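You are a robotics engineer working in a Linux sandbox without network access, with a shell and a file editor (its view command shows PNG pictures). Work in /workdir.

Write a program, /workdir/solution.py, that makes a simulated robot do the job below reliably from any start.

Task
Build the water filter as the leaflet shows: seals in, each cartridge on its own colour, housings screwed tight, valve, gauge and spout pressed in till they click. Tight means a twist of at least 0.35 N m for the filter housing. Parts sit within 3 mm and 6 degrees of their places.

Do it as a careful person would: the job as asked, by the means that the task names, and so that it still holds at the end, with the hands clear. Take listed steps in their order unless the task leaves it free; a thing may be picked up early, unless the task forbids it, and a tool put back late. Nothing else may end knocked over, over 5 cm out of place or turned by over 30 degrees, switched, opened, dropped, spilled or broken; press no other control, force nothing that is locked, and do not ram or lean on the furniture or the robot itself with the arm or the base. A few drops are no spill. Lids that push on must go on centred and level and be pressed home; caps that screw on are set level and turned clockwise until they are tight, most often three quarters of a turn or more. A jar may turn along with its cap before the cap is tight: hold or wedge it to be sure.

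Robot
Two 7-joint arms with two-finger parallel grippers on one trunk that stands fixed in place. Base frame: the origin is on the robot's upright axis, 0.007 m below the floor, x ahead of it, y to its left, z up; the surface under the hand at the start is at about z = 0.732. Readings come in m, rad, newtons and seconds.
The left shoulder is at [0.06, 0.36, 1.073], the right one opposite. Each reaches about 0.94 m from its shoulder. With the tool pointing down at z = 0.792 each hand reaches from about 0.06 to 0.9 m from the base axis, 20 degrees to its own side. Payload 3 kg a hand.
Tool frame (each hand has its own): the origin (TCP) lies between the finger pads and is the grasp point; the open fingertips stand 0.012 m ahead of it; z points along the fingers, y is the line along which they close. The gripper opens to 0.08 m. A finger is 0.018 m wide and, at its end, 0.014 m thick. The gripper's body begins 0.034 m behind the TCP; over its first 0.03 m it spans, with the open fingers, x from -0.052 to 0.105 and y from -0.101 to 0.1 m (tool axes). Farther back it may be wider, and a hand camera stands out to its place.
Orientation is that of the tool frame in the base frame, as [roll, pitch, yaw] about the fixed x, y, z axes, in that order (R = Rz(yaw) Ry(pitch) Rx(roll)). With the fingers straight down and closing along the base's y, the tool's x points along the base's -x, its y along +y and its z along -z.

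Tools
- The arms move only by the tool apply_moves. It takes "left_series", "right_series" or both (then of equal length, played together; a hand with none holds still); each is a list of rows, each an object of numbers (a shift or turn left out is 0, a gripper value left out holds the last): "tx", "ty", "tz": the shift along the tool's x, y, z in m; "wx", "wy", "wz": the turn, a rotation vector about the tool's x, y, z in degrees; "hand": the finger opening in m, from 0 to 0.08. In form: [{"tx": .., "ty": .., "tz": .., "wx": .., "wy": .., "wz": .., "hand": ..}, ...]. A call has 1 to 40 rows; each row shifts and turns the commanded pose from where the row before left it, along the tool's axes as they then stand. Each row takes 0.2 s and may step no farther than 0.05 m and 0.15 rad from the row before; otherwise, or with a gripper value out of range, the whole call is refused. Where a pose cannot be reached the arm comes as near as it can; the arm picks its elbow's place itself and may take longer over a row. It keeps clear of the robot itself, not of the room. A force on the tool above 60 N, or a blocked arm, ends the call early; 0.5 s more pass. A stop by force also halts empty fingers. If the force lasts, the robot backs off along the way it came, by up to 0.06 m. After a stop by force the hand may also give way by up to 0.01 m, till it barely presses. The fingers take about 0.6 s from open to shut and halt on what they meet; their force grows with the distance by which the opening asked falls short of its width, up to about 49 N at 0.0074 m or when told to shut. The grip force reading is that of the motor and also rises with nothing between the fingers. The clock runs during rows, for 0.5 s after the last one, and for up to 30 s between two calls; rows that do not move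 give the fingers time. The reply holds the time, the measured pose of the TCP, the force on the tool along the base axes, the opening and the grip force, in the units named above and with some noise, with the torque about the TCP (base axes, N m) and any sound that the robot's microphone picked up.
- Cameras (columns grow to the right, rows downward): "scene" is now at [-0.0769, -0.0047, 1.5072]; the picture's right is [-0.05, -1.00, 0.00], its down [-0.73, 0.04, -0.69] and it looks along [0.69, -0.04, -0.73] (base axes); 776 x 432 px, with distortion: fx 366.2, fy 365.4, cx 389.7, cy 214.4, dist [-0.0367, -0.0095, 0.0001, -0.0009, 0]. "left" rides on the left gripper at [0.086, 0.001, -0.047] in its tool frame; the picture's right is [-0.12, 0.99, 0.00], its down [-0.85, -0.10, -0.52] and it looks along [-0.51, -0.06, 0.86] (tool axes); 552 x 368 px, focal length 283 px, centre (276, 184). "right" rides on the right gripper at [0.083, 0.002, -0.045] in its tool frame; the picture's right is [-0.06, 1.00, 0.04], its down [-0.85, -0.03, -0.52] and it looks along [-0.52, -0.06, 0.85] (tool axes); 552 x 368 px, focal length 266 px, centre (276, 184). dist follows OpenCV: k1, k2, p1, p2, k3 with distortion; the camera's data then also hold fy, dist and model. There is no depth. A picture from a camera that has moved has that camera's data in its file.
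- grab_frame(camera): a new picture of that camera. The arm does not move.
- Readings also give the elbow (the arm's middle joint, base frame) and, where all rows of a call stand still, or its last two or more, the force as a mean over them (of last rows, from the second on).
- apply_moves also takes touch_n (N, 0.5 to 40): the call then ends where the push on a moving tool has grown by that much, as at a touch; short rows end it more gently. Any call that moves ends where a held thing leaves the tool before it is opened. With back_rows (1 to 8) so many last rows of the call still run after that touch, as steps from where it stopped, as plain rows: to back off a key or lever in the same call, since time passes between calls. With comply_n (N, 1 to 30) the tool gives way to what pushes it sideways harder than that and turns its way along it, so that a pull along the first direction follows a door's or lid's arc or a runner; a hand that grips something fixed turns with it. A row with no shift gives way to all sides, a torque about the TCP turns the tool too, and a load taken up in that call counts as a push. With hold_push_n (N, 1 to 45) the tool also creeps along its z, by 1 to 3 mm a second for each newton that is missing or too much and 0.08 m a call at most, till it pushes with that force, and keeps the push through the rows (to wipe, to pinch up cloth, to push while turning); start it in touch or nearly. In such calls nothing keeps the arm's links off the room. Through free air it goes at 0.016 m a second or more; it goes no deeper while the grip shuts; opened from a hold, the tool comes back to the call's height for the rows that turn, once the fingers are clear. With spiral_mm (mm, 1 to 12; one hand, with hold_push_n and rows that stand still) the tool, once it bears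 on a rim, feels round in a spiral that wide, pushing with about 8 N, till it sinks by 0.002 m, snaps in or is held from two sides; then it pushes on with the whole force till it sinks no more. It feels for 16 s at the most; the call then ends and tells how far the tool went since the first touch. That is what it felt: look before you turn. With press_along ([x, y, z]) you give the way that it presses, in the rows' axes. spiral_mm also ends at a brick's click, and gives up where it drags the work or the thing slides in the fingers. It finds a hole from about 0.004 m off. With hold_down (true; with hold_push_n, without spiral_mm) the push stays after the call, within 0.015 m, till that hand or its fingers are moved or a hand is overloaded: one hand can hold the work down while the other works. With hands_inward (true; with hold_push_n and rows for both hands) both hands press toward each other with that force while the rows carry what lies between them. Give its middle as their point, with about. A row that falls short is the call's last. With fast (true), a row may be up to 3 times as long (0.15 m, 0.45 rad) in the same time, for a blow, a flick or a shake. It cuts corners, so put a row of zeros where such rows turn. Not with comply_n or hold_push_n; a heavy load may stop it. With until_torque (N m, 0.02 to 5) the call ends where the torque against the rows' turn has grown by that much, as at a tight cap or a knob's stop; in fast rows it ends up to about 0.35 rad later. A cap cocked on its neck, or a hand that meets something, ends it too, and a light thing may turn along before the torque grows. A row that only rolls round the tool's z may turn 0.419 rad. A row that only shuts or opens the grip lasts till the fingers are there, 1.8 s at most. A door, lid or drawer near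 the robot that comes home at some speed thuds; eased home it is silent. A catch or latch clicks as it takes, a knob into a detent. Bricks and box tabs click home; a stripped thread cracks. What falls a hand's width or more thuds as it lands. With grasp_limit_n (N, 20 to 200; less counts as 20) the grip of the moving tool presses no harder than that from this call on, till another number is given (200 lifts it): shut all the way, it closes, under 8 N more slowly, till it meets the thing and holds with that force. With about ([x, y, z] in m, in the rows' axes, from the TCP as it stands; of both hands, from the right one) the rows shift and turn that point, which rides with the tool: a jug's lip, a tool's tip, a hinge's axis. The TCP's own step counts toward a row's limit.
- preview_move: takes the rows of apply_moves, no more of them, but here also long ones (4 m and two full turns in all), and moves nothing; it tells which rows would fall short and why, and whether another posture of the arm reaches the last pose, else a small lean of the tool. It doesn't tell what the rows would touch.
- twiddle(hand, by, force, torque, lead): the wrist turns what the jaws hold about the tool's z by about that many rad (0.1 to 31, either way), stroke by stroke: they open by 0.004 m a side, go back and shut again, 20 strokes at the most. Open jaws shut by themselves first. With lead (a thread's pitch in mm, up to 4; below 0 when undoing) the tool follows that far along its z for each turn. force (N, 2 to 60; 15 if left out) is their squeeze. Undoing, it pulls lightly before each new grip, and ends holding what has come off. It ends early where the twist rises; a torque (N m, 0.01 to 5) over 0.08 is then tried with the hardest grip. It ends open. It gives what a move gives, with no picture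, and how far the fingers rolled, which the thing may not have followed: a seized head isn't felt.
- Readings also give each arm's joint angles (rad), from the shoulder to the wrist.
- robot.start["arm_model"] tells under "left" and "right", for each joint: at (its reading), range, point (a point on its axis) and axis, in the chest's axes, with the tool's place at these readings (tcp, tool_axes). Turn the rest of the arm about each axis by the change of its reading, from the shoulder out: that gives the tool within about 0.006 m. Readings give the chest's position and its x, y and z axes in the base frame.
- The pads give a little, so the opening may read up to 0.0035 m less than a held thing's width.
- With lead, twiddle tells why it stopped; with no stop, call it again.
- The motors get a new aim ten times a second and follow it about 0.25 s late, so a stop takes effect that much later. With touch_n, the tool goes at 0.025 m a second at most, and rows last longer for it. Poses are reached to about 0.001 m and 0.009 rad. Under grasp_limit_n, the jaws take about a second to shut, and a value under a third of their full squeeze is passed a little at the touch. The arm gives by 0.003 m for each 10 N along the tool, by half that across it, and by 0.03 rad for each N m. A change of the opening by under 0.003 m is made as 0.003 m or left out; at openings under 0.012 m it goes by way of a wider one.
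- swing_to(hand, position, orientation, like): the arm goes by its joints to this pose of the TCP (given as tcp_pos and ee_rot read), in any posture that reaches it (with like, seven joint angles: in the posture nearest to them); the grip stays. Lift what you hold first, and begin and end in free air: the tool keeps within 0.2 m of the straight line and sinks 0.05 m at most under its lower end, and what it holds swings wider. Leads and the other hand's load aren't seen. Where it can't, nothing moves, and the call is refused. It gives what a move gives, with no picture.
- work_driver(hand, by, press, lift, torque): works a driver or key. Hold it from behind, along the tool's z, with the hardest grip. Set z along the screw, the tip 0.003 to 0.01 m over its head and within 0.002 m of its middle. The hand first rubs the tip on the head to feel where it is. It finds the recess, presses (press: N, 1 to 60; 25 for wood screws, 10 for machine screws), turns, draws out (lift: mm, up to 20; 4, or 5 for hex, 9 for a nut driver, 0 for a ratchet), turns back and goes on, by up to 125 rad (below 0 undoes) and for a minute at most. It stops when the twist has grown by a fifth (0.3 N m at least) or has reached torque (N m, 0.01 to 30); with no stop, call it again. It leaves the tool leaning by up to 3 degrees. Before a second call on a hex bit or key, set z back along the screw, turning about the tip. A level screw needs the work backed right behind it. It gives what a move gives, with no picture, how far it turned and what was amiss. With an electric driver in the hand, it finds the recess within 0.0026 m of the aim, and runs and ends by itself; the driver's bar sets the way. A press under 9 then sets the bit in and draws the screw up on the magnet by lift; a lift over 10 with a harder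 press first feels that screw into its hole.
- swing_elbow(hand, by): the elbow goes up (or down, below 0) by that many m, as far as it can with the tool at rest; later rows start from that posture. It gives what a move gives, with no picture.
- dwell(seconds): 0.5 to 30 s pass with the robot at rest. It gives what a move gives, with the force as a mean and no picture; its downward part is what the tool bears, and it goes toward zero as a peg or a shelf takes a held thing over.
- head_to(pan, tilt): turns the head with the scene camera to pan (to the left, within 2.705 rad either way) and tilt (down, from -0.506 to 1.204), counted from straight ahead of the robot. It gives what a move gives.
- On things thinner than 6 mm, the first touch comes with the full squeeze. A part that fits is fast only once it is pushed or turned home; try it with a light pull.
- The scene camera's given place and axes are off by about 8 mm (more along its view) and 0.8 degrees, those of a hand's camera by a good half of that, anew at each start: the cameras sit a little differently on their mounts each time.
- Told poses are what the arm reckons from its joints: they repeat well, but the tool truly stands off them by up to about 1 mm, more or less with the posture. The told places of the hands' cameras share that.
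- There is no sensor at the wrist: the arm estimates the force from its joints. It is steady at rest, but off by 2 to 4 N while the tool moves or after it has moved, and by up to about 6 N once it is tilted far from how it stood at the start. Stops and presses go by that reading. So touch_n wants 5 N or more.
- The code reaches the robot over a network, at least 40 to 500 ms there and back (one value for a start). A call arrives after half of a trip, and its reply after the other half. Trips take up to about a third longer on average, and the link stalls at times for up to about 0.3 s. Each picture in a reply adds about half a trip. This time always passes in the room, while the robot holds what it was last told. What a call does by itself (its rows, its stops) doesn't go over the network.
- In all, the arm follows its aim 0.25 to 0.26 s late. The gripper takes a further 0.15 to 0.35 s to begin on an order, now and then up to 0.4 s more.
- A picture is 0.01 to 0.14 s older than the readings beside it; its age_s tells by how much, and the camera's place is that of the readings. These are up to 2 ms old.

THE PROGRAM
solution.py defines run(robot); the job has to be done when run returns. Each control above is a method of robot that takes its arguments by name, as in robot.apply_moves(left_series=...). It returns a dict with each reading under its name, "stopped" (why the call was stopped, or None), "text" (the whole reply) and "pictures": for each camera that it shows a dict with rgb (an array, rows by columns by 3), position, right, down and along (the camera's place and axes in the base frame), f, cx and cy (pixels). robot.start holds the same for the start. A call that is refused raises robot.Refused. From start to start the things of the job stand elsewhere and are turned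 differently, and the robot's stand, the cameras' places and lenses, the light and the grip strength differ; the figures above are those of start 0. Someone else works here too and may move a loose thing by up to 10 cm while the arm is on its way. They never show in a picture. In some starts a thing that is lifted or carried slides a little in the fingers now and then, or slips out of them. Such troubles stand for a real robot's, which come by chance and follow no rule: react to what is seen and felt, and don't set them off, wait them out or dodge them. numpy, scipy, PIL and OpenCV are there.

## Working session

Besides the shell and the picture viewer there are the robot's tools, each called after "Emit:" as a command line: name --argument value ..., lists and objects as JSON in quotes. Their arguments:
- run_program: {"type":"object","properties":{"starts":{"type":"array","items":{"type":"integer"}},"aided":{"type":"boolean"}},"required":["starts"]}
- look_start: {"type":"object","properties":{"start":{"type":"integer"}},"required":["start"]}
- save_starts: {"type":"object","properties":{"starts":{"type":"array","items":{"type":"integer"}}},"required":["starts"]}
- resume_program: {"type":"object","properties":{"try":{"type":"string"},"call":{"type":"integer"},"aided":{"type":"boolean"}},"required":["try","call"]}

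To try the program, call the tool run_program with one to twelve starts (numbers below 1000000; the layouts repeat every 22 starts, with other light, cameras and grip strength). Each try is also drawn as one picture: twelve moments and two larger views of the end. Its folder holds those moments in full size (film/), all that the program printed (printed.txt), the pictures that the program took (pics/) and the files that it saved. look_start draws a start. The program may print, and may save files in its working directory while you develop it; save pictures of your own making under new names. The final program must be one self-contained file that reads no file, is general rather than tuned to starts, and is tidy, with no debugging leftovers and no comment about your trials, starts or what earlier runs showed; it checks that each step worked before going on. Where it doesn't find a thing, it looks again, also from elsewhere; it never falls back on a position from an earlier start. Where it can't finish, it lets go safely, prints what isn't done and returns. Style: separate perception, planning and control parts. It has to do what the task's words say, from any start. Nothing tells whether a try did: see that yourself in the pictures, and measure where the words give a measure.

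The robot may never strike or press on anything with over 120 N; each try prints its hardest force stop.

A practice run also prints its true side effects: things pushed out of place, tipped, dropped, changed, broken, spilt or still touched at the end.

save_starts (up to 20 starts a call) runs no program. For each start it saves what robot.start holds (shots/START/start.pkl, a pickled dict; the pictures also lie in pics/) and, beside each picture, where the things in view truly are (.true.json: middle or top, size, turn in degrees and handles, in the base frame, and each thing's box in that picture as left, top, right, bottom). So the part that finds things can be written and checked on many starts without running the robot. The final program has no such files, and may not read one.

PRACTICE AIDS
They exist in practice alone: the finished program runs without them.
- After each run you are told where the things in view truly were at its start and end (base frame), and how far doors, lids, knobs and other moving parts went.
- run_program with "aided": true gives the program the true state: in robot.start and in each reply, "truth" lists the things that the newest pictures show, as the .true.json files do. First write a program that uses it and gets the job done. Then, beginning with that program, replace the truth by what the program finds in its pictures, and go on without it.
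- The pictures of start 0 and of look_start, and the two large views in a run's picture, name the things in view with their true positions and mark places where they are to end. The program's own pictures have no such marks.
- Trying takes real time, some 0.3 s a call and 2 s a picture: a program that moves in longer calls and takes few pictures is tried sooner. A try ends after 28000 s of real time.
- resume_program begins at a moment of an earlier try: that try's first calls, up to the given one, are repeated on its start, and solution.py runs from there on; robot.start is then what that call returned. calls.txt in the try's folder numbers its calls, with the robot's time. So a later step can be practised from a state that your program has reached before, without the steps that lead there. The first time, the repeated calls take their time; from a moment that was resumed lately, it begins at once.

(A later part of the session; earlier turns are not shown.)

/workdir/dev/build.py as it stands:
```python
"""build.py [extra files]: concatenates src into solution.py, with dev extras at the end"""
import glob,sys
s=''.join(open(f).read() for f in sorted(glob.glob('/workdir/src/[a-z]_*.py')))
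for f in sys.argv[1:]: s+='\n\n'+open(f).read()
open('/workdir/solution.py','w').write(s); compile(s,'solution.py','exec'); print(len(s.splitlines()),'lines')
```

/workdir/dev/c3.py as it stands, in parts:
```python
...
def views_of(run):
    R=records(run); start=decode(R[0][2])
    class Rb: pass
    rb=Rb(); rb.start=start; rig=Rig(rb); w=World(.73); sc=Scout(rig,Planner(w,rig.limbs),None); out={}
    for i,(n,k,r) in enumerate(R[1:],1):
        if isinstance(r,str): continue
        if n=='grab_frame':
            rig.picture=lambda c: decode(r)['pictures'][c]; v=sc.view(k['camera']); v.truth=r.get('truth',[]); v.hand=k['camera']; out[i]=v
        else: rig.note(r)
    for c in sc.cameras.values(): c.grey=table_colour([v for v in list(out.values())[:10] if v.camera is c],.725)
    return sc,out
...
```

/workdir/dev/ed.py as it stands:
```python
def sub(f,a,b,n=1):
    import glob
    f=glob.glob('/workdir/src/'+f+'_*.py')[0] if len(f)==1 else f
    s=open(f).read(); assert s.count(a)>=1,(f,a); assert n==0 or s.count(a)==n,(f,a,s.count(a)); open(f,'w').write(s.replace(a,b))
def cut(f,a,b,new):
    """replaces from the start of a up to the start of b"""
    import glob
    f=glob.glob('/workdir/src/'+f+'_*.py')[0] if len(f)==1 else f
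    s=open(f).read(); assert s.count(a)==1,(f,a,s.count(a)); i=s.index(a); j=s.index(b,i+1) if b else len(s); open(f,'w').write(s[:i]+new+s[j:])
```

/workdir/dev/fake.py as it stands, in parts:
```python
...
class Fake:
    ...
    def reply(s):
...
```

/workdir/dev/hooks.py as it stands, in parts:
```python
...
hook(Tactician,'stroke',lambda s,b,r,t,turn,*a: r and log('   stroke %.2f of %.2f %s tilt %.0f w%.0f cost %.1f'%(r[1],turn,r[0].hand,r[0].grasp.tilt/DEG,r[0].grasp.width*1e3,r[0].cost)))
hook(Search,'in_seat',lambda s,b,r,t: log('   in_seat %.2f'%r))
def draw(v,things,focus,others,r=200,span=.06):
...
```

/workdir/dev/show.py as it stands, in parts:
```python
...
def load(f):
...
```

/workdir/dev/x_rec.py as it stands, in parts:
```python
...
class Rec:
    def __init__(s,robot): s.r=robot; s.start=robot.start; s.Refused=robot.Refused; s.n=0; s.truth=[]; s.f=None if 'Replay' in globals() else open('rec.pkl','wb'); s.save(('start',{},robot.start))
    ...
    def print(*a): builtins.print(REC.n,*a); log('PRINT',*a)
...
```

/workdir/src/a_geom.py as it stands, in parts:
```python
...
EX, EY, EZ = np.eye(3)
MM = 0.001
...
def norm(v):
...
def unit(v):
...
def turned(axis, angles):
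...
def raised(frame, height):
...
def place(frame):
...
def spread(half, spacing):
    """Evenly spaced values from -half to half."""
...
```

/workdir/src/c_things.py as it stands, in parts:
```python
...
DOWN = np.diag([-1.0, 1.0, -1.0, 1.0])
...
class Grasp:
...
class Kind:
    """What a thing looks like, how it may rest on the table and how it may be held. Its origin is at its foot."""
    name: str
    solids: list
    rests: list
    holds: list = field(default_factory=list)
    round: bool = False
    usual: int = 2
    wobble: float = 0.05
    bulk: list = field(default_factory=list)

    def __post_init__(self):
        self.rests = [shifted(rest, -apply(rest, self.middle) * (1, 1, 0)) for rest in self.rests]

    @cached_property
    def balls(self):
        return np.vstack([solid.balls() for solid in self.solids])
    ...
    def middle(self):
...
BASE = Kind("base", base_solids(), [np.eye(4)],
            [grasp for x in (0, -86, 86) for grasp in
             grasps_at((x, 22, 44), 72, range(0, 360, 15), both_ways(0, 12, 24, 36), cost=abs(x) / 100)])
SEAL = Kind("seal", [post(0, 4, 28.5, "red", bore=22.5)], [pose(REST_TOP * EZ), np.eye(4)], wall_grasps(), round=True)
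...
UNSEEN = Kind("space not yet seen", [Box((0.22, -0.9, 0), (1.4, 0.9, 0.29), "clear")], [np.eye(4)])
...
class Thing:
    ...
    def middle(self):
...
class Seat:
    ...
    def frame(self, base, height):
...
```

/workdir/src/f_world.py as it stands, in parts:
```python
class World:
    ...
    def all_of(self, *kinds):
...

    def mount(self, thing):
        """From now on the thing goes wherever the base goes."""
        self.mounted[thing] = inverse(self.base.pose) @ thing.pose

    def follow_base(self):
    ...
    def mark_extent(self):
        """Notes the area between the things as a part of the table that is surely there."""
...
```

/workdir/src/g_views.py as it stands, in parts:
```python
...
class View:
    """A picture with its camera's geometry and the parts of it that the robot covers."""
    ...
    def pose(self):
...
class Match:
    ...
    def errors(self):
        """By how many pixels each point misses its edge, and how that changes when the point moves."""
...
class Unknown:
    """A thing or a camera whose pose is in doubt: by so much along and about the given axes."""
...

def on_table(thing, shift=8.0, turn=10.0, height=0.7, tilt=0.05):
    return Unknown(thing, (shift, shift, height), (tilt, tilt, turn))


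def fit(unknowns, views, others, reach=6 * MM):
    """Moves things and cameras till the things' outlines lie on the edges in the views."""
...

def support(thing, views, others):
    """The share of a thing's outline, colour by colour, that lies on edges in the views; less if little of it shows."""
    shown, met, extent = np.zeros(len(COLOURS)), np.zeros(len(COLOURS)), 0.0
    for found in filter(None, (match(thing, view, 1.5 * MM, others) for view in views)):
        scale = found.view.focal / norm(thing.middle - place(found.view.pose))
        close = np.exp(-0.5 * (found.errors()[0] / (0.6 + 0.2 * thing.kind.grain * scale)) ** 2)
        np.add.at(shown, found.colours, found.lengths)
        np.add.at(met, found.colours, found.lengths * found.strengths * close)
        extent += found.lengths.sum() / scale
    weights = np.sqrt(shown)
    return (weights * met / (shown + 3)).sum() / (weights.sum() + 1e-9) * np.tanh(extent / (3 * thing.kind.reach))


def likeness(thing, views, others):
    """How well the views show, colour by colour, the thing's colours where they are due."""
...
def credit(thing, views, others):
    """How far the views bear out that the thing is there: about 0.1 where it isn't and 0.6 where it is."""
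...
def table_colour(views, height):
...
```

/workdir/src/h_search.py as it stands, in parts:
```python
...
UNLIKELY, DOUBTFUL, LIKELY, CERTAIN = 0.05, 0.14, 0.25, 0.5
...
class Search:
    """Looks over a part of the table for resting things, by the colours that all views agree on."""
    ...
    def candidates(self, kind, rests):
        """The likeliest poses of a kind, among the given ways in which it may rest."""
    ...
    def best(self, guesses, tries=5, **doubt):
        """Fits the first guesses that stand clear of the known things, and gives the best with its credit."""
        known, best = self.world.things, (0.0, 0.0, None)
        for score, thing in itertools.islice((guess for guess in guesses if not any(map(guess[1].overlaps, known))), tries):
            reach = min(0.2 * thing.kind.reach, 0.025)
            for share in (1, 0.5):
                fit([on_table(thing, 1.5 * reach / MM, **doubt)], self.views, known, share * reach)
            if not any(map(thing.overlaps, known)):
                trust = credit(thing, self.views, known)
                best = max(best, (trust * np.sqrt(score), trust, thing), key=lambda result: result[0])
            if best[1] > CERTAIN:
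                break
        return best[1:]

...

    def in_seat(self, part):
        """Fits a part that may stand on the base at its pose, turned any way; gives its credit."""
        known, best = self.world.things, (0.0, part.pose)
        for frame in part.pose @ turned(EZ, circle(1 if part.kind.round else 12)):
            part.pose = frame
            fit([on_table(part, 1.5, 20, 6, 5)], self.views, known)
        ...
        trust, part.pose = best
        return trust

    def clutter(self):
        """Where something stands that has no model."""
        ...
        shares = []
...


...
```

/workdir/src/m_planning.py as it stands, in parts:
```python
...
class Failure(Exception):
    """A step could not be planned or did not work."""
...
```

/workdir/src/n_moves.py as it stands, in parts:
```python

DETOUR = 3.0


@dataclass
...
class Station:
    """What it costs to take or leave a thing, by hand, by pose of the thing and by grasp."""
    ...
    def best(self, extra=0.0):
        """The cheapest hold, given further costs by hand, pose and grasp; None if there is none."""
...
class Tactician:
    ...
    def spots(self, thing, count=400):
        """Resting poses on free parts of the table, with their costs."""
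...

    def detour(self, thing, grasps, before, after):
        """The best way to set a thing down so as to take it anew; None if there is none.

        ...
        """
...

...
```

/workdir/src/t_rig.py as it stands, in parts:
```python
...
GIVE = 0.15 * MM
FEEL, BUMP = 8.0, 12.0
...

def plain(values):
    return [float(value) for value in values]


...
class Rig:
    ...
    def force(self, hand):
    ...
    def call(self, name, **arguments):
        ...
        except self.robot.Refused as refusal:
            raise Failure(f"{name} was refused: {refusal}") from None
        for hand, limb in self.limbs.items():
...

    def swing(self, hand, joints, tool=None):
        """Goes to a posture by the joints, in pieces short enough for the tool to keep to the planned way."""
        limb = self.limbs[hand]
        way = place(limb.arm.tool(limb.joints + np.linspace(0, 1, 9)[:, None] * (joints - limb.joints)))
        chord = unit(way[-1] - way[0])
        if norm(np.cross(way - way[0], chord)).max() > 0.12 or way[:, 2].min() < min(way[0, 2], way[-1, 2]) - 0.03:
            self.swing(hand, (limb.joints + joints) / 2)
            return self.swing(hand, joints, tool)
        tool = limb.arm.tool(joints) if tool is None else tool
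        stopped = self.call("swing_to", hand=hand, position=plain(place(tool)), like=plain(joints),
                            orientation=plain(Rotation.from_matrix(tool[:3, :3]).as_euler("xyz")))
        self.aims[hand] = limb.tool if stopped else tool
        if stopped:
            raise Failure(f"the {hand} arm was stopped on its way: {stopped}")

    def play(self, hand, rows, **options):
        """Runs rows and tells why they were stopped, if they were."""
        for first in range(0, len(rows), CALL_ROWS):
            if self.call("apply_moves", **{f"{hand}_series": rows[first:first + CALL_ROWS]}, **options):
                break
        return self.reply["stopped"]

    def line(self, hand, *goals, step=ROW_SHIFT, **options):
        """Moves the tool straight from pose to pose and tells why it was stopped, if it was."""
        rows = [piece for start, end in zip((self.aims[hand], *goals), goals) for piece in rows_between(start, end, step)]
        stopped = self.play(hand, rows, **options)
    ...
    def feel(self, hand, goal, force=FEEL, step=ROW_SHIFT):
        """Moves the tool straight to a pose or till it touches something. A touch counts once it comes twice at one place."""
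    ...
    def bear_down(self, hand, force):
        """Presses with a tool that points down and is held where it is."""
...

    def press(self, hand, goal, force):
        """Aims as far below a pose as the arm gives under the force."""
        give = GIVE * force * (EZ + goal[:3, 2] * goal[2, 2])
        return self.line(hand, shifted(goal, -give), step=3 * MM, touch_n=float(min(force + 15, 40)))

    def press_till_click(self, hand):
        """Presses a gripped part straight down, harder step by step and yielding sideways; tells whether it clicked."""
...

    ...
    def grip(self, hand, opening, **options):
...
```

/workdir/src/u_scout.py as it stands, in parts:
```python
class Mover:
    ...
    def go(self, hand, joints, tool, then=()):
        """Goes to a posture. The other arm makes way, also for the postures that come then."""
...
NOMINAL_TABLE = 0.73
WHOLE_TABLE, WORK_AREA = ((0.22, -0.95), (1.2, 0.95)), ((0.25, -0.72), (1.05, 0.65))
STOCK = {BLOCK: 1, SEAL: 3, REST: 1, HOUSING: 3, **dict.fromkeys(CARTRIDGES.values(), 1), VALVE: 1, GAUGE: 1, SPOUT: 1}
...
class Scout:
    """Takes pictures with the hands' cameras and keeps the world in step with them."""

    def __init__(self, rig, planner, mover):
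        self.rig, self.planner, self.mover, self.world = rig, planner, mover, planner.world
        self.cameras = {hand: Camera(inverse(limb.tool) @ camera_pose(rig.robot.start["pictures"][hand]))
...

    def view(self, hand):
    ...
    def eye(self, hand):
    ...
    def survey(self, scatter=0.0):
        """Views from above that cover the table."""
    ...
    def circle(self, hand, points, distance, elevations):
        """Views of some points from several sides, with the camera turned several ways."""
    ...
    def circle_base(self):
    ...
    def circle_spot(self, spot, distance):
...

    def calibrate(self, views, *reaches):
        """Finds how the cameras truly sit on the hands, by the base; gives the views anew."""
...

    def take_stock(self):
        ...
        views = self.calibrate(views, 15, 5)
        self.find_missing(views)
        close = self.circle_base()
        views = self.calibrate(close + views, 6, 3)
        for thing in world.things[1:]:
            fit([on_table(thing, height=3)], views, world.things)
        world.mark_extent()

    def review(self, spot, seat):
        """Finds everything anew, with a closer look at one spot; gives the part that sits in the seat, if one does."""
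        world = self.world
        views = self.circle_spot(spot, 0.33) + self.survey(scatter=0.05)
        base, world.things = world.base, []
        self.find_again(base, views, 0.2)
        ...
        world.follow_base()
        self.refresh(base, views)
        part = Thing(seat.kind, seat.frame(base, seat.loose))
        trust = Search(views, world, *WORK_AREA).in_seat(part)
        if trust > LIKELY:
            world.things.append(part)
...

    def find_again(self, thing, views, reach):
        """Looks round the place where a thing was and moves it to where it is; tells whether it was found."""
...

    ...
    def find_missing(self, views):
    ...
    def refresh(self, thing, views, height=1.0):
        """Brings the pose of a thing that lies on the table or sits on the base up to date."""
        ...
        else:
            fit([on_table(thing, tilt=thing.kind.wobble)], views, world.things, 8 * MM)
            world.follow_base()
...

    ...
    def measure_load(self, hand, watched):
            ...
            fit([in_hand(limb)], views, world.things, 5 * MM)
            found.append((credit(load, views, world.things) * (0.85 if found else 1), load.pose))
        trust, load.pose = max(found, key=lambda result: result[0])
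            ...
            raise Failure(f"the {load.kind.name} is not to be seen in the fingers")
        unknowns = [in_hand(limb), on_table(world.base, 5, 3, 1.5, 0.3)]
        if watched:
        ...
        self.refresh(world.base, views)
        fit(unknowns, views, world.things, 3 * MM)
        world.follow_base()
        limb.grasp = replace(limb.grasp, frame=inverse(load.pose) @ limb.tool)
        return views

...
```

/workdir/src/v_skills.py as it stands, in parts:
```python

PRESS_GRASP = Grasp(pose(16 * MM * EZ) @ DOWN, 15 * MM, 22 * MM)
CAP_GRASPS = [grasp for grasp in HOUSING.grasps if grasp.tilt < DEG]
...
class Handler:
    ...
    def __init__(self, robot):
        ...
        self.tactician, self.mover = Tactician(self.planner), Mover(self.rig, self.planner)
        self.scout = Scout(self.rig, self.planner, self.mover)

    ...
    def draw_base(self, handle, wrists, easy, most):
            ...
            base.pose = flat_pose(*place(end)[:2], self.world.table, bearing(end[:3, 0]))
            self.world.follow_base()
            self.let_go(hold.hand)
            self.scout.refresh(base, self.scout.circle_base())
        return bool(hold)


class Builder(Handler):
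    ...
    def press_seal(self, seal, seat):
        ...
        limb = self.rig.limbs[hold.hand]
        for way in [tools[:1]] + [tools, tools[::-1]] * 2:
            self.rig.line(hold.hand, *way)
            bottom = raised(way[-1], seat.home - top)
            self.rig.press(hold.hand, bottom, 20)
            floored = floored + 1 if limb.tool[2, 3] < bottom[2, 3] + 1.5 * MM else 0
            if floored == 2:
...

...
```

View /workdir/dev/a.png

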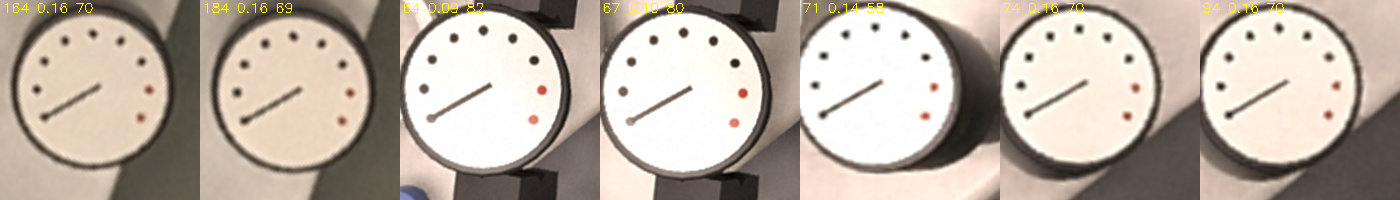

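```bash
cd /workdir && export OMP_NUM_THREADS=1; echo "
class REC: n=0; truth=[]" >> dev/c3.py; python - <<'E'
import sys; sys.argv=['x']
exec(open('/workdir/dev/c3.py').read())
print({(c,tuple(sorted(p))) for n in range(22) for c,p in pickle.load(open(f'/workdir/shots/{n}/start.pkl','rb'))['pictures'].items() if c!='scene'})
sc,V=views_of('032_start23'); print({(v.hand,tuple(v.picture),round(v.focal),*v.centre) for v in V.values()})
sc,W=views_of('032_start24')
cv2.imwrite('/workdir/dev/a.png',np.vstack([np.hstack([W[164].rgb,W[165].rgb]),np.hstack([V[49].rgb,V[50].rgb])])[...,::-1])
E
```

```text
{('right', ('age_s', 'along', 'cx', 'cy', 'down', 'f', 'position', 'rgb', 'right')), ('left', ('age_s', 'along', 'cx', 'cy', 'down', 'f', 'position', 'rgb', 'right'))}
{('right', ('position', 'right', 'down', 'along', 'f', 'cx', 'cy', 'age_s', 'rgb'), 280, np.float64(275.5), np.float64(183.5)), ('left', ('position', 'right', 'down', 'along', 'f', 'cx', 'cy', 'age_s', 'rgb'), 315, np.float64(275.5), np.float64(183.5))}
```

View /workdir/dev/a.png

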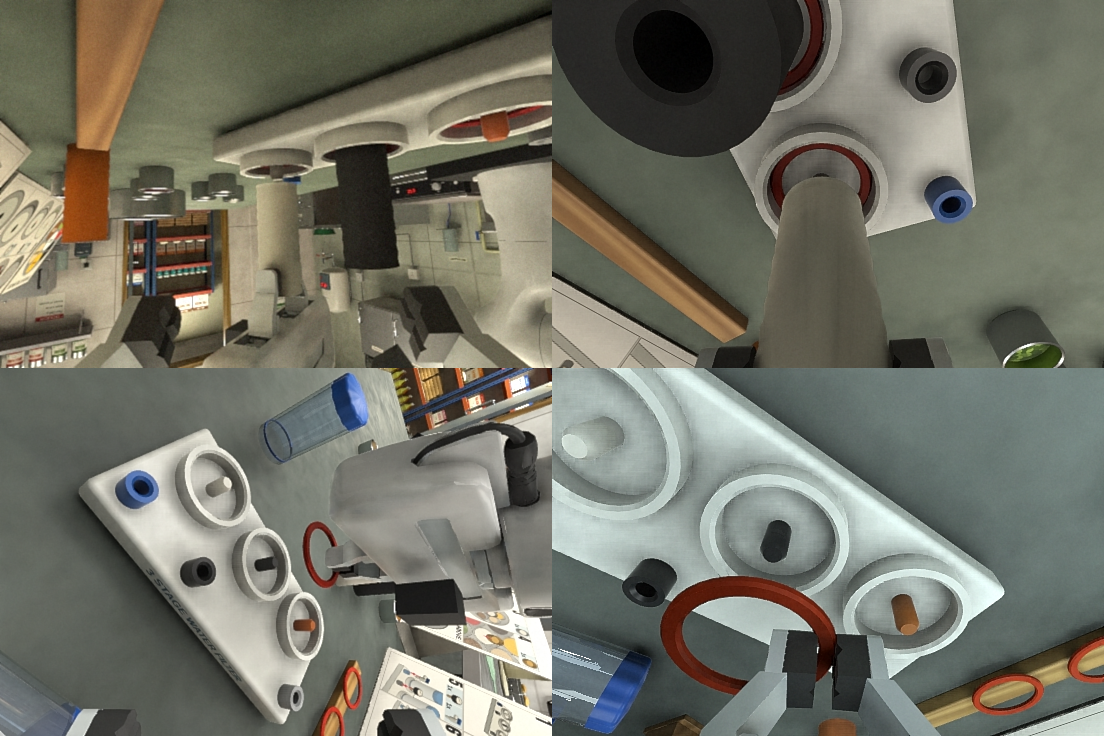

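```bash
cd /workdir/dev && python - <<'E'
from ed import *
# swings
sub('t','''            raise Failure(f"{name} was refused: {refusal}") from None''','''            raise Refusal(f"{name} was refused: {refusal}") from None''')
sub('t','''def plain(values):''','''class Refusal(Failure):
    """The robot would not do what it was told."""


def plain(values):''')
cut('t','    def swing(self','    def play(self','''    def swing(self, hand, joints, tool=None):
        """Goes to a posture by the joints, in pieces short enough for the tool to keep to the planned way."""
        limb = self.limbs[hand]
        tool = limb.arm.tool(joints) if tool is None else tool
        way = place(limb.arm.tool(limb.joints + np.linspace(0, 1, 9)[:, None] * (joints - limb.joints)))
        bulge = norm(np.cross(way - way[0], unit(way[-1] - way[0]))).max()
        if bulge < 0.12 and way[:, 2].min() > min(way[0, 2], way[-1, 2]) - 0.03 and self.try_swing(hand, joints, tool):
            self.aims[hand] = limb.tool if self.reply["stopped"] else tool
        elif np.abs(joints - limb.joints).max() < 0.25:
            self.line(hand, tool)
        else:
            self.swing(hand, (limb.joints + joints) / 2)
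            self.swing(hand, joints, tool)
        if self.reply["stopped"]:
            raise Failure(f"the {hand} arm was stopped on its way: {self.reply['stopped']}")

    def try_swing(self, hand, joints, tool):
        try:
            self.call("swing_to", hand=hand, position=plain(place(tool)), like=plain(joints),
                      orientation=plain(Rotation.from_matrix(tool[:3, :3]).as_euler("xyz")))
        except Refusal:
            return False
        return True

''')
sub('t','def swing(self, hand, joints, tool=None):','def swing(self, hand, joints, tool=None, splits=4):')
sub('t','elif np.abs(joints - limb.joints).max() < 0.25:','elif not splits:')
sub('t','''            self.swing(hand, (limb.joints + joints) / 2)
            self.swing(hand, joints, tool)''','''            self.swing(hand, (limb.joints + joints) / 2, None, splits - 1)
            self.swing(hand, joints, tool, splits - 1)''')
# heights
sub('g','''def support(thing''','''def fit_resting(thing, views, others, reach=6 * MM, **doubt):
    """Fits a thing that rests at a known height; that may give a little in the fit, for the cameras' own errors."""
    height = thing.middle[2]
    fit([on_table(thing, **{"tilt": thing.kind.wobble, **doubt})], views, others, reach)
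    thing.pose = raised(thing.pose, height - thing.middle[2])


def support(thing''')
sub('g','height=0.7, tilt=0.05','height=0.7, tilt=0.1')
sub('h','fit([on_table(thing, 1.5 * reach / MM, **doubt)], self.views, known, share * reach)','fit_resting(thing, self.views, known, share * reach, shift=1.5 * reach / MM, **doubt)')
sub('u','fit([on_table(thing, tilt=thing.kind.wobble)], views, world.things, 8 * MM)','fit_resting(thing, views, world.things, 8 * MM)')
sub('u','''        fit(unknowns, views, world.things, 3 * MM)
''','''        fit(unknowns, views, world.things, 3 * MM)
        load.pose, world.base.pose = raised(np.array([load.pose, world.base.pose]), world.table - world.base.pose[2, 3])
''')
sub('u','on_table(world.base, 5, 3, 1.5, 0.3)','on_table(world.base, 5, 3, 1.5, 0.01)')
sub('u','''            found.append((credit(load, views, world.things) * (0.85 if found else 1), load.pose))''','''            trust = support(load, views, world.things) * (0.4 + likeness(load, views, world.things))
            found.append((trust * (0.85 if found else 1), load.pose))''')
sub('c','wobble: float = 0.05','wobble: float = 0.01')
cut('u','    def calibrate(self','    def review(self','''    def calibrate(self, views, height, *reaches):
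        """Finds how the cameras truly sit on the hands, by the base, whose height is in doubt by so much."""
        base, told = self.world.base, [Unknown(camera, 4, 0.4) for camera in self.cameras.values()]
        for reach in reaches:
            fit([on_table(base, 15, 8, height, base.kind.wobble), *told], views, self.world.things, reach * MM)
        level, base.pose = base.pose[2, 3], raised(base.pose, self.world.table - base.pose[2, 3])
        self.world.set_table(level)
        return [View(view.picture, view.camera, view.balls) for view in views]

    def find_base(self, views):
        """Finds the base, and with it the table's height and how the cameras sit; tells whether it was found."""
        world, results = self.world, []
        world.things, level = [], world.table
        for _, base in Search(views, world, *WORK_AREA).candidates(BASE, [0])[:4]:
            world.things, world.table = [base], level
            for camera in self.cameras.values():
                camera.pose = np.eye(4)
            fit([on_table(base, 30, height=12)], views, [], 25 * MM)
            self.calibrate(views, 12, 15, 5)
            results.append((credit(base, views, []), base, [camera.pose for camera in self.cameras.values()]))
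        trust, base, poses = max(results, key=lambda result: result[0], default=(0, None, None))
        if trust > DOUBTFUL:
            world.things, world.table = [base], base.pose[2, 3]
            for camera, camera.pose in zip(self.cameras.values(), poses):
                pass
        return trust > DOUBTFUL

    def feel_table(self):
        """Finds the table's exact height by a light touch with the fingertips."""
        rig, world, hold = self.rig, self.world, self.tactician.probe()
        if hold:
            rig.grip(hold.hand, hold.grasp.opening)
            self.mover.go(hold.hand, hold.joints[0], hold.tools[0], hold.joints)
            rig.line(hold.hand, raised(hold.tools[1], 12 * MM), touch_n=BUMP)
            if rig.feel(hold.hand, raised(hold.tools[1], -14 * MM), step=1.2 * MM):
                rig.bear_down(hold.hand, 5)
                error = rig.limbs[hold.hand].tool[2, 3] - hold.tools[1][2, 3]
                world.set_table(world.table + error * (abs(error) < 7 * MM))
            rig.line(hold.hand, hold.tools[0])

    def take_stock(self):
        """Finds everything on the table."""
        world, views = self.world, []
        for hand, tool in self.rig.aims.items():
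            if tool[2, 3] < world.table + 0.35:
                self.rig.line(hand, raised(tool, world.table + 0.36 - tool[2, 3]))
        for scatter in (0, 0.08, 0.12):
            world.things, world.table = [Thing(UNSEEN, pose(NOMINAL_TABLE * EZ))], NOMINAL_TABLE
            views += self.survey(scatter)
            for camera in self.cameras.values():
                camera.grey = table_colour([view for view in views if view.camera is camera], world.table)
            if self.find_base(views):
                break
        else:
            raise Failure("the base is not to be seen")
        self.find_missing(self.calibrate(views, 12, 3))
        world.mark_extent()
        views = self.calibrate(self.circle_base() + views, 12, 6, 3)
        self.feel_table()
        views, world.things = self.calibrate(views, 0.01, 3, 2), [world.base]
        self.find_missing(views)
        world.mark_extent()

''')
sub('u','''            for camera, camera.pose in zip(self.cameras.values(), poses):
                pass
''','''            for camera, frame in zip(self.cameras.values(), poses):
                camera.pose = frame
''')
sub('u','''    def __init__(self, rig, planner, mover):
        self.rig, self.planner, self.mover, self.world = rig, planner, mover, planner.world''','''    def __init__(self, rig, tactician, mover):
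        self.rig, self.tactician, self.mover = rig, tactician, mover
        self.planner, self.world = tactician.planner, tactician.world''')
sub('v','Scout(self.rig, self.planner, self.mover)','Scout(self.rig, self.tactician, self.mover)')
sub('f','''    def mount(self''','''    def set_table(self, height):
        """Corrects the table's height, and with it that of all things."""
        for thing in self.things:
            thing.pose = raised(thing.pose, height - self.table)
        self.table = height

    def mount(self''')
sub('n','''    def detour(self''','''    def probe(self):
        """A way to set the fingertips on a free part of the table, near the base."""
        frames, costs = self.spots(Thing(SEAL, None))
        costs = costs + 5 * norm(place(frames) - place(self.world.base.pose))
        tools = raised(frames, 2 * MM)
        hold = Station(self.planner, Thing(SEAL, None), frames, [FINGERTIPS], extra=costs[:, None]).best()
        return hold

    def detour(self''')
sub('n','''        tools = raised(frames, 2 * MM)
        hold = Station(self.planner, Thing(SEAL, None), frames, [FINGERTIPS], extra=costs[:, None]).best()
        return hold
''','''        return Station(self.planner, patch, frames, [FINGERTIPS], extra=costs[:, None]).best()
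''')
sub('n','''        frames, costs = self.spots(Thing(SEAL, None))''','''        patch = Thing(SEAL, np.eye(4))
        frames, costs = self.spots(patch)''')
sub('n','DETOUR = 3.0\n','DETOUR = 3.0\nFINGERTIPS = Grasp(pose(12.1 * MM * EZ) @ DOWN, 15 * MM, 22 * MM)\n')
sub('v','PRESS_GRASP = Grasp(pose(16 * MM * EZ) @ DOWN, 15 * MM, 22 * MM)','PRESS_GRASP = replace(FINGERTIPS, frame=raised(FINGERTIPS.frame, 4 * MM))')
# seal press: escalate
sub('v','''        for way in [tools[:1]] + [tools, tools[::-1]] * 2:''','''        for way, force in zip([tools[:1]] + [tools, tools[::-1]] * 3, (20, 20, 25, 30, 36, 42, 42)):''')
sub('v','self.rig.press(hold.hand, bottom, 20)','self.rig.press(hold.hand, bottom, force)')
sub('v','bottom[2, 3] + 1.5 * MM','bottom[2, 3] + 2 * MM')
cut('t','    def press(self','    def press_till','''    def press(self, hand, goal, force):
        """Aims a tool that points down as far below a pose as the arm gives under the force."""
        self.line(hand, raised(goal, -2.3 * GIVE * force), step=3 * MM)

''')
# in seat
cut('h','    def in_seat(self','    def clutter','''    def in_seat(self, seat):
        """The part that best fits the views in a seat, at any depth and turned any way, with its credit."""
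        known, kind, found = self.world.things, seat.kind, []
        heights = spread((seat.loose - seat.home) / 2, 5 * MM) + (seat.loose + seat.home) / 2
        for height, spin in itertools.product(heights, circle(1 if kind.round else 12)):
            part = Thing(kind, seat.frame(self.world.base, height) @ turned(EZ, spin))
            fit([on_table(part, 1.5, 20, 6, 8)], self.views, known)
            found.append((credit(part, self.views, known), part))
        return max(found, key=lambda result: result[0])

''')
cut('u','        part = Thing(seat.kind, seat.frame(base, seat.loose))','    def find_again','''        trust, part = Search(close, world, *WORK_AREA).in_seat(seat)
        self.find_missing(views)
        loose = [thing for thing in world.all_of(seat.kind) if thing not in world.mounted]
        complete = len(world.all_of(seat.kind)) == STOCK[seat.kind]
        rival = min(loose, key=lambda thing: credit(thing, views, world.things)) if complete else None
        if trust < (credit(rival, views, world.things) if rival else DOUBTFUL):
            return None
        world.things = [thing for thing in world.things if thing is not rival] + [part]
        world.mount(part)
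        return part

''')
sub('u','''        self.refresh(base, views)
        trust, part = Search(close, world, *WORK_AREA).in_seat(seat)
        self.find_missing(views)
''','''        self.find_missing(views)
        close = self.circle_spot(place(seat.frame(base, seat.mouth)), 0.25)
        self.refresh(base, close)
        trust, part = Search(close, world, *WORK_AREA).in_seat(seat)
''')
E
sed -i 's/Scout(rig,Planner(w,rig.limbs),None)/Scout(rig,Tactician(Planner(w,rig.limbs)),None)/' c3.py
sed -i "s/log('   in_seat %.2f'%r)/log('   in_seat %.2f'%r[0],rel(inverse(s.world.base.pose)@r[1].pose),tr(r[1]))/" hooks.py
echo "hook(Scout,'feel_table',lambda s,b,r: log('   table %.4f -> %.4f'%(b,s.world.table)),lambda s:s.world.table)" >> hooks.py
cd ..; python dev/build.py dev/x_rec.py; python dev/lg.py 032_start24 195 664 150 'stopped|PRINT|===|stroke|pick' | cut -c1-150 | head -60
```

```text
2495 lines
201 ===== white cartridge
201 pick ['left tilt 0 w39 cost 0.2', None]
215 l rows21 {8.0} p[630.3 270.9 849.5] F[1.6 1.3 .30] T[ 0.03 0.29 -0.04] w39.0 ["stopped in row 21 (left hand): F changed by as much as was asked; t
221 ===== orange cartridge
221 pick ['left tilt 0 w39 cost 0.1', None]
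241 ===== housing over the black cartridge
241 pick ['right tilt 105 w57 cost 0.8', 'right tilt 105 w57 cost 8.2']
254 pick ['right tilt 42 w58 cost 1.3', None]
273 r rows8 {8.0} p[589.3 193.8 890.9] F[3.1 -1.1 -3.0] T[ 0.19 0.38 -0.16] w56.2 ["stopped in row 8 (right hand): F changed by as much as was asked; 
276 stroke -4.30 of -4.30 right tilt 0 w58 cost 0.2
310 r rows12 {'until_torque': 0.45} p[586.6 195.2 884.0] F[-4.6 -3.3 .30] T[ 1.27 -2.02 -0.28] w56.4 ['stopped in row 11 (right hand): the torque grew
313 r rows9 {'until_torque': 0.7} p[585.6 194.1 883.9] F[-4.6 -2.6 -.20] T[ 1.06 -0.77 0.06] w56.4 ['stopped in row 3 (right hand): the torque grew by
319 ===== housing over the white cartridge
319 pick ['left tilt 78 w58 cost 1.6', None]
338 l rows8 {8.0} p[628.8 271.6 892.6] F[5.5 -4.8 -.60] T[ 0.17 -0.19 -0.24] w54.7 ["stopped in row 8 (left hand): F changed by as much as was asked; 
339 l rows3 {8.0} p[628.8 271.7 892.6] F[5.6 -4.8 -.90] T[ 0.17 -0.26 -0.32] w54.7 ["stopped in row 3 (left hand): F changed by as much as was asked; 
341 stroke -4.30 of -4.30 left tilt 0 w58 cost 0.3
373 l rows12 {'until_torque': 0.45} p[627.2 267.1 884.7] F[-4.7 -4.1 1.4] T[ 0.71 -0.23 -0.58] w57.0 ['stopped in row 12 (left hand): the torque grew 
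376 l rows9 {'until_torque': 0.7} p[627.5 266.9 884.6] F[-3.2 -.70 .80] T[ 0.41 -0.52 0.05] w57.0 ['stopped in row 3 (left hand): the torque grew by t
382 ===== housing over the orange cartridge
382 pick ['right tilt 54 w58 cost 1.0', None]
400 stroke -4.30 of -4.30 right tilt 0 w58 cost 0.2
432 r rows12 {'until_torque': 0.45} p[542.4 116.8 885.0] F[2.2 3.0 4.4] T[-1.03 0.92 -0.41] w56.4 ['stopped in row 11 (right hand): the torque grew by
435 r rows9 {'until_torque': 0.7} p[541.7 116.7 884.8] F[.30 .80 1.8] T[ 0.36 -0.76 -0.46] w56.4 ['stopped in row 5 (right hand): the torque grew by t
441 ===== valve
448 pick ['right tilt 78 w10 cost 1.5', 'right tilt 78 w10 cost 10.8']
466 pick ['left tilt 66 w33 cost 5.0', None]
495 stroke -1.58 of -1.58 left tilt 20 w18 cost 2.2
510 stroke -0.08 of -0.08 left tilt 54 w18 cost 0.6
523 ===== gauge
531 pick ['right tilt 30 w34 cost 1.2', None]
539 r rows2 {8.0} p[743.0 4.8 755.4] F[-1.4 .90 6.3] T[-0.24 0.15 -0.15] w52.2 ["stopped in row 2 (right hand): F changed by as much as was asked; the
540 r rows1 {8.0} p[744.0 5.1 755.4] F[-.10 -1.1 4.3] T[-0.04 0.06 0.02] w52.2 ["stopped in row 1 (right hand): F changed by as much as was asked; the
557 stroke 0.64 of 1.60 left tilt 20 w34 cost 4.2
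573 stroke 0.54 of 0.98 left tilt 20 w34 cost 3.3
586 stroke 0.44 of 0.44 left tilt 20 w34 cost 0.7
599 stroke -0.00 of -0.00 left tilt 20 w34 cost 0.5
614 ===== spout
622 pick ['right tilt 0 w9 cost 1.1', None]
646 stroke -0.02 of -0.02 right tilt 0 w9 cost 0.2
664 PRINT The water filter is built.
664 PRINT real 1407 cpu 147
```

```bash
cd /workdir/dev && python - <<'E'
from ed import *
sub('u','''        close = self.circle_spot(place(seat.frame(base, seat.mouth)), 0.25)
        self.refresh(base, close)
''','')
sub('u','''        views = self.circle_spot(spot, 0.33) + self.survey(scatter=0.05)
''','''        mouth = place(seat.frame(world.base, seat.mouth))
        close = self.circle_spot(mouth, 0.28)
        views = close + (self.circle_spot(spot, 0.33) if norm((spot - mouth)[:2]) > 0.1 else []) + self.survey(scatter=0.05)
''')
sub('u','''        world.follow_base()
        self.find_missing(views)
''','''        world.follow_base()
        self.refresh(base, views)
        self.find_missing(views)
''')
E
cd ..; python dev/build.py dev/x_rec.py
```

```text
2496 lines
```

Emit:
run_program --starts '[22,23,25,26]' --aided true

```text
start 22: the program ran to its end; ended at 1275 s after 690 calls; force stops 0; side effects: none; picture: runs/033_start22/film.png
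truly, at the start (base frame, m): filter base middle [0.551, 0.109, 0.757], turned 156.0 degrees; red seal middle [0.815, 0.125, 0.748], turned 16.0 degrees; white sediment cartridge middle [0.809, 0.287, 0.782], turned -25.0 degrees; red seal middle [0.828, 0.041, 0.748], turned -172.0 degrees; black carbon cartridge middle [0.565, 0.253, 0.782], turned -127.0 degrees; red seal middle [0.839, -0.046, 0.748], turned 169.0 degrees; orange mineral cartridge middle [0.701, 0.247, 0.782], turned 111.0 degrees; filter housing middle [0.576, -0.221, 0.761], turned -19.0 degrees; filter housing middle [0.695, -0.127, 0.761], turned 43.0 degrees; filter housing middle [0.781, -0.416, 0.761], turned 54.0 degrees; inlet valve middle [0.68, -0.311, 0.74], turned -131.0 degrees; pressure gauge middle [0.496, -0.075, 0.745], turned 140.0 degrees; swan neck spout middle [0.788, -0.295, 0.815], turned -107.0 degrees; fittings block middle [0.729, -0.245, 0.743], turned -107.0 degrees; cardamom cup middle [0.647, 0.375, 0.749], turned 15.0 degrees; chilli cup middle [0.771, 0.37, 0.749], turned -45.0 degrees
truly, at the end (base frame, m): filter base middle [0.548, 0.104, 0.757], turned 157.0 degrees; white sediment cartridge middle [0.619, 0.05, 0.81], turned -47.0 degrees; black carbon cartridge middle [0.539, 0.083, 0.81], turned -142.0 degrees; orange mineral cartridge middle [0.461, 0.117, 0.81], turned 19.0 degrees; filter housing middle [0.46, 0.117, 0.828], turned -150.0 degrees; filter housing middle [0.619, 0.05, 0.828], turned -150.0 degrees; filter housing middle [0.539, 0.083, 0.828], turned 176.0 degrees; inlet valve middle [0.678, 0.096, 0.787], turned 157.0 degrees; pressure gauge middle [0.605, 0.127, 0.782], turned 158.0 degrees; swan neck spout middle [0.434, 0.2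, 0.838], turned 156.0 degrees
84 seal at the white spigot: the seal is not properly between the fingers
690 The water filter is built.
690 real 1689 cpu 181

start 23: the program ran to its end; ended at 1710 s after 766 calls; force stops 1, the hardest at 60 N; side effects: none; picture: runs/033_start23/film.png
truly, at the start (base frame, m): filter base middle [0.54, 0.081, 0.742], turned 6.0 degrees; red seal middle [0.793, 0.174, 0.733], turned -174.0 degrees; white sediment cartridge middle [0.666, 0.291, 0.767], turned 157.0 degrees; red seal middle [0.78, 0.096, 0.733], turned 172.0 degrees; black carbon cartridge middle [0.724, 0.341, 0.767], turned -125.0 degrees; red seal middle [0.77, 0.002, 0.733], turned 179.0 degrees; orange mineral cartridge middle [0.735, -0.067, 0.767], turned 159.0 degrees; filter housing middle [0.479, -0.106, 0.745], turned 98.0 degrees; filter housing middle [0.44, -0.195, 0.745], turned 81.0 degrees; filter housing middle [0.433, 0.264, 0.781], turned -160.0 degrees; inlet valve middle [0.606, -0.247, 0.724], turned 100.0 degrees; pressure gauge middle [0.846, -0.183, 0.729], turned 101.0 degrees; swan neck spout middle [0.744, -0.263, 0.799], turned -109.0 degrees; fittings block middle [0.687, -0.211, 0.728], turned -109.0 degrees; cardamom cup middle [0.594, 0.433, 0.734], turned -30.0 degrees; chilli cup middle [0.716, 0.429, 0.734], turned -30.0 degrees
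truly, at the end (base frame, m): filter base middle [0.538, 0.082, 0.742], turned 5.0 degrees; red seal middle [0.536, 0.104, 0.747], turned 93.0 degrees; white sediment cartridge middle [0.451, 0.097, 0.795], turned 38.0 degrees; red seal middle [0.451, 0.096, 0.747], turned 31.0 degrees; black carbon cartridge middle [0.536, 0.104, 0.795], turned -160.0 degrees; orange mineral cartridge middle [0.622, 0.112, 0.795], turned 179.0 degrees; filter housing middle [0.536, 0.104, 0.813], turned -137.0 degrees; filter housing middle [0.45, 0.096, 0.813], turned 161.0 degrees; filter housing middle [0.622, 0.112, 0.813], turned 172.0 degrees; inlet valve middle [0.44, 0.035, 0.763], turned 139.0 degrees; pressure gauge middle [0.846, -0.183, 0.729], turned 101.0 degrees; swan neck spout middle [0.744, -0.263, 0.799], turned -109.0 degrees
133 black cartridge: no black cartridge can be seen
165 black cartridge: the black cartridge is not where it was
370 housing over the white cartridge: the base is not where it was
412 housing over the white cartridge: the base is not where it was
453 housing over the white cartridge: the base is not where it was
594 valve: the right arm was stopped on its way: stopped (right hand): the force on the tool passed its limit at 60 N (the readings are from after the stop); the commanded pose is now the measured one
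675 valve: the fingers met something on their way to the valve
709 valve: no valve can be seen
737 valve: no valve can be seen
765 valve: no valve can be seen
765 Stopped: the valve could not be fitted.
766 Not done: valve, gauge, spout.
766 real 2090 cpu 352

start 25: the program ran to its end; ended at 1280 s after 659 calls; force stops 1, the hardest at 61 N; side effects: none; picture: runs/033_start25/film.png
truly, at the start (base frame, m): filter base middle [0.525, -0.204, 0.757], turned 174.0 degrees; red seal middle [0.806, -0.085, 0.748], turned -17.0 degrees; white sediment cartridge middle [0.71, 0.026, 0.782], turned -141.0 degrees; red seal middle [0.78, -0.167, 0.748], turned -17.0 degrees; black carbon cartridge middle [0.85, -0.011, 0.782], turned 67.0 degrees; red seal middle [0.755, -0.249, 0.748], turned -17.0 degrees; orange mineral cartridge middle [0.607, -0.323, 0.782], turned -133.0 degrees; filter housing middle [0.64, -0.001, 0.796], turned 147.0 degrees; filter housing middle [0.797, -0.525, 0.76], turned -29.0 degrees; filter housing middle [0.725, -0.386, 0.76], turned -130.0 degrees; inlet valve middle [0.612, -0.559, 0.74], turned -92.0 degrees; pressure gauge middle [0.443, -0.365, 0.749], turned -162.0 degrees; swan neck spout middle [0.694, -0.532, 0.815], turned -113.0 degrees; fittings block middle [0.641, -0.477, 0.743], turned -113.0 degrees; cardamom cup middle [0.708, 0.108, 0.749], turned -34.0 degrees; seal rest middle [0.78, -0.167, 0.739], turned -107.0 degrees
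truly, at the end (base frame, m): filter base middle [0.521, -0.206, 0.757], turned 174.0 degrees; red seal middle [0.605, -0.237, 0.762], turned -161.0 degrees; white sediment cartridge middle [0.605, -0.236, 0.81], turned -118.0 degrees; red seal middle [0.519, -0.228, 0.762], turned 129.0 degrees; black carbon cartridge middle [0.519, -0.228, 0.81], turned -138.0 degrees; orange mineral cartridge middle [0.433, -0.219, 0.81], turned -49.0 degrees; filter housing middle [0.433, -0.219, 0.828], turned 105.0 degrees; filter housing middle [0.519, -0.228, 0.828], turned -178.0 degrees; filter housing middle [0.605, -0.237, 0.828], turned -136.0 degrees; inlet valve middle [0.648, -0.175, 0.786], turned 173.0 degrees; pressure gauge middle [0.569, -0.166, 0.782], turned 175.0 degrees; swan neck spout middle [0.384, -0.147, 0.838], turned 174.0 degrees
659 The water filter is built.
659 real 1619 cpu 151

start 26: the program ran to its end; ended at 910 s after 415 calls; force stops 0; side effects: none; picture: runs/033_start26/film.png
truly, at the start (base frame, m): filter base middle [0.664, -0.16, 0.756], turned -89.0 degrees; red seal middle [0.826, -0.073, 0.747], turned -168.0 degrees; white sediment cartridge middle [0.817, 0.043, 0.781], turned 112.0 degrees; red seal middle [0.815, -0.16, 0.747], turned -1.0 degrees; black carbon cartridge middle [0.721, 0.054, 0.781], turned 33.0 degrees; red seal middle [0.811, -0.243, 0.747], turned 10.0 degrees; orange mineral cartridge middle [0.542, -0.037, 0.781], turned 24.0 degrees; filter housing middle [0.463, -0.413, 0.76], turned -4.0 degrees; filter housing middle [0.762, -0.369, 0.76], turned -107.0 degrees; filter housing middle [0.571, -0.338, 0.76], turned 44.0 degrees; inlet valve middle [0.687, -0.451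, 0.739], turned -98.0 degrees; pressure gauge middle [0.518, -0.527, 0.744], turned -32.0 degrees; swan neck spout middle [0.778, -0.575, 0.814], turned -103.0 degrees; fittings block middle [0.716, -0.529, 0.742], turned -103.0 degrees; cardamom cup middle [0.699, 0.193, 0.748], turned 38.0 degrees; chilli cup middle [0.812, 0.126, 0.748], turned -12.0 degrees
truly, at the end (base frame, m): filter base middle [0.663, -0.159, 0.756], turned -89.0 degrees; red seal middle [0.815, -0.073, 0.747], turned -173.0 degrees; white sediment cartridge middle [0.817, 0.043, 0.781], turned 112.0 degrees; red seal middle [0.685, -0.158, 0.761], turned 95.0 degrees; black carbon cartridge middle [0.721, 0.054, 0.781], turned 33.0 degrees; red seal middle [0.683, -0.072, 0.761], turned 102.0 degrees; orange mineral cartridge middle [0.542, -0.037, 0.781], turned 24.0 degrees; filter housing middle [0.463, -0.413, 0.76], turned -4.0 degrees; filter housing middle [0.762, -0.369, 0.76], turned -107.0 degrees; filter housing middle [0.571, -0.338, 0.76], turned 44.0 degrees; inlet valve middle [0.687, -0.451, 0.739], turned -98.0 degrees; pressure gauge middle [0.518, -0.527, 0.744], turned -32.0 degrees; swan neck spout middle [0.778, -0.575, 0.814], turned -103.0 degrees
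91 seal at the white spigot: the seal is not properly between the fingers
134 seal at the white spigot: the seal is not properly between the fingers
177 seal at the white spigot: the seal is not properly between the fingers
251 seal at the orange spigot: the seal is not properly between the fingers
293 seal at the orange spigot: the fingers met something on their way to the seal
335 seal at the orange spigot: the fingers met something on their way to the seal
372 seal at the orange spigot: no seal can be seen
412 seal at the orange spigot: the seal is not properly between the fingers
412 Stopped: the seal at the orange spigot could not be fitted.
415 Not done: seal at the orange spigot, black cartridge, white cartridge, orange cartridge, housing over the black cartridge, housing over the white cartridge, housing over the orange cartridge, valve, gauge, spout.
415 real 1019 cpu 308
```

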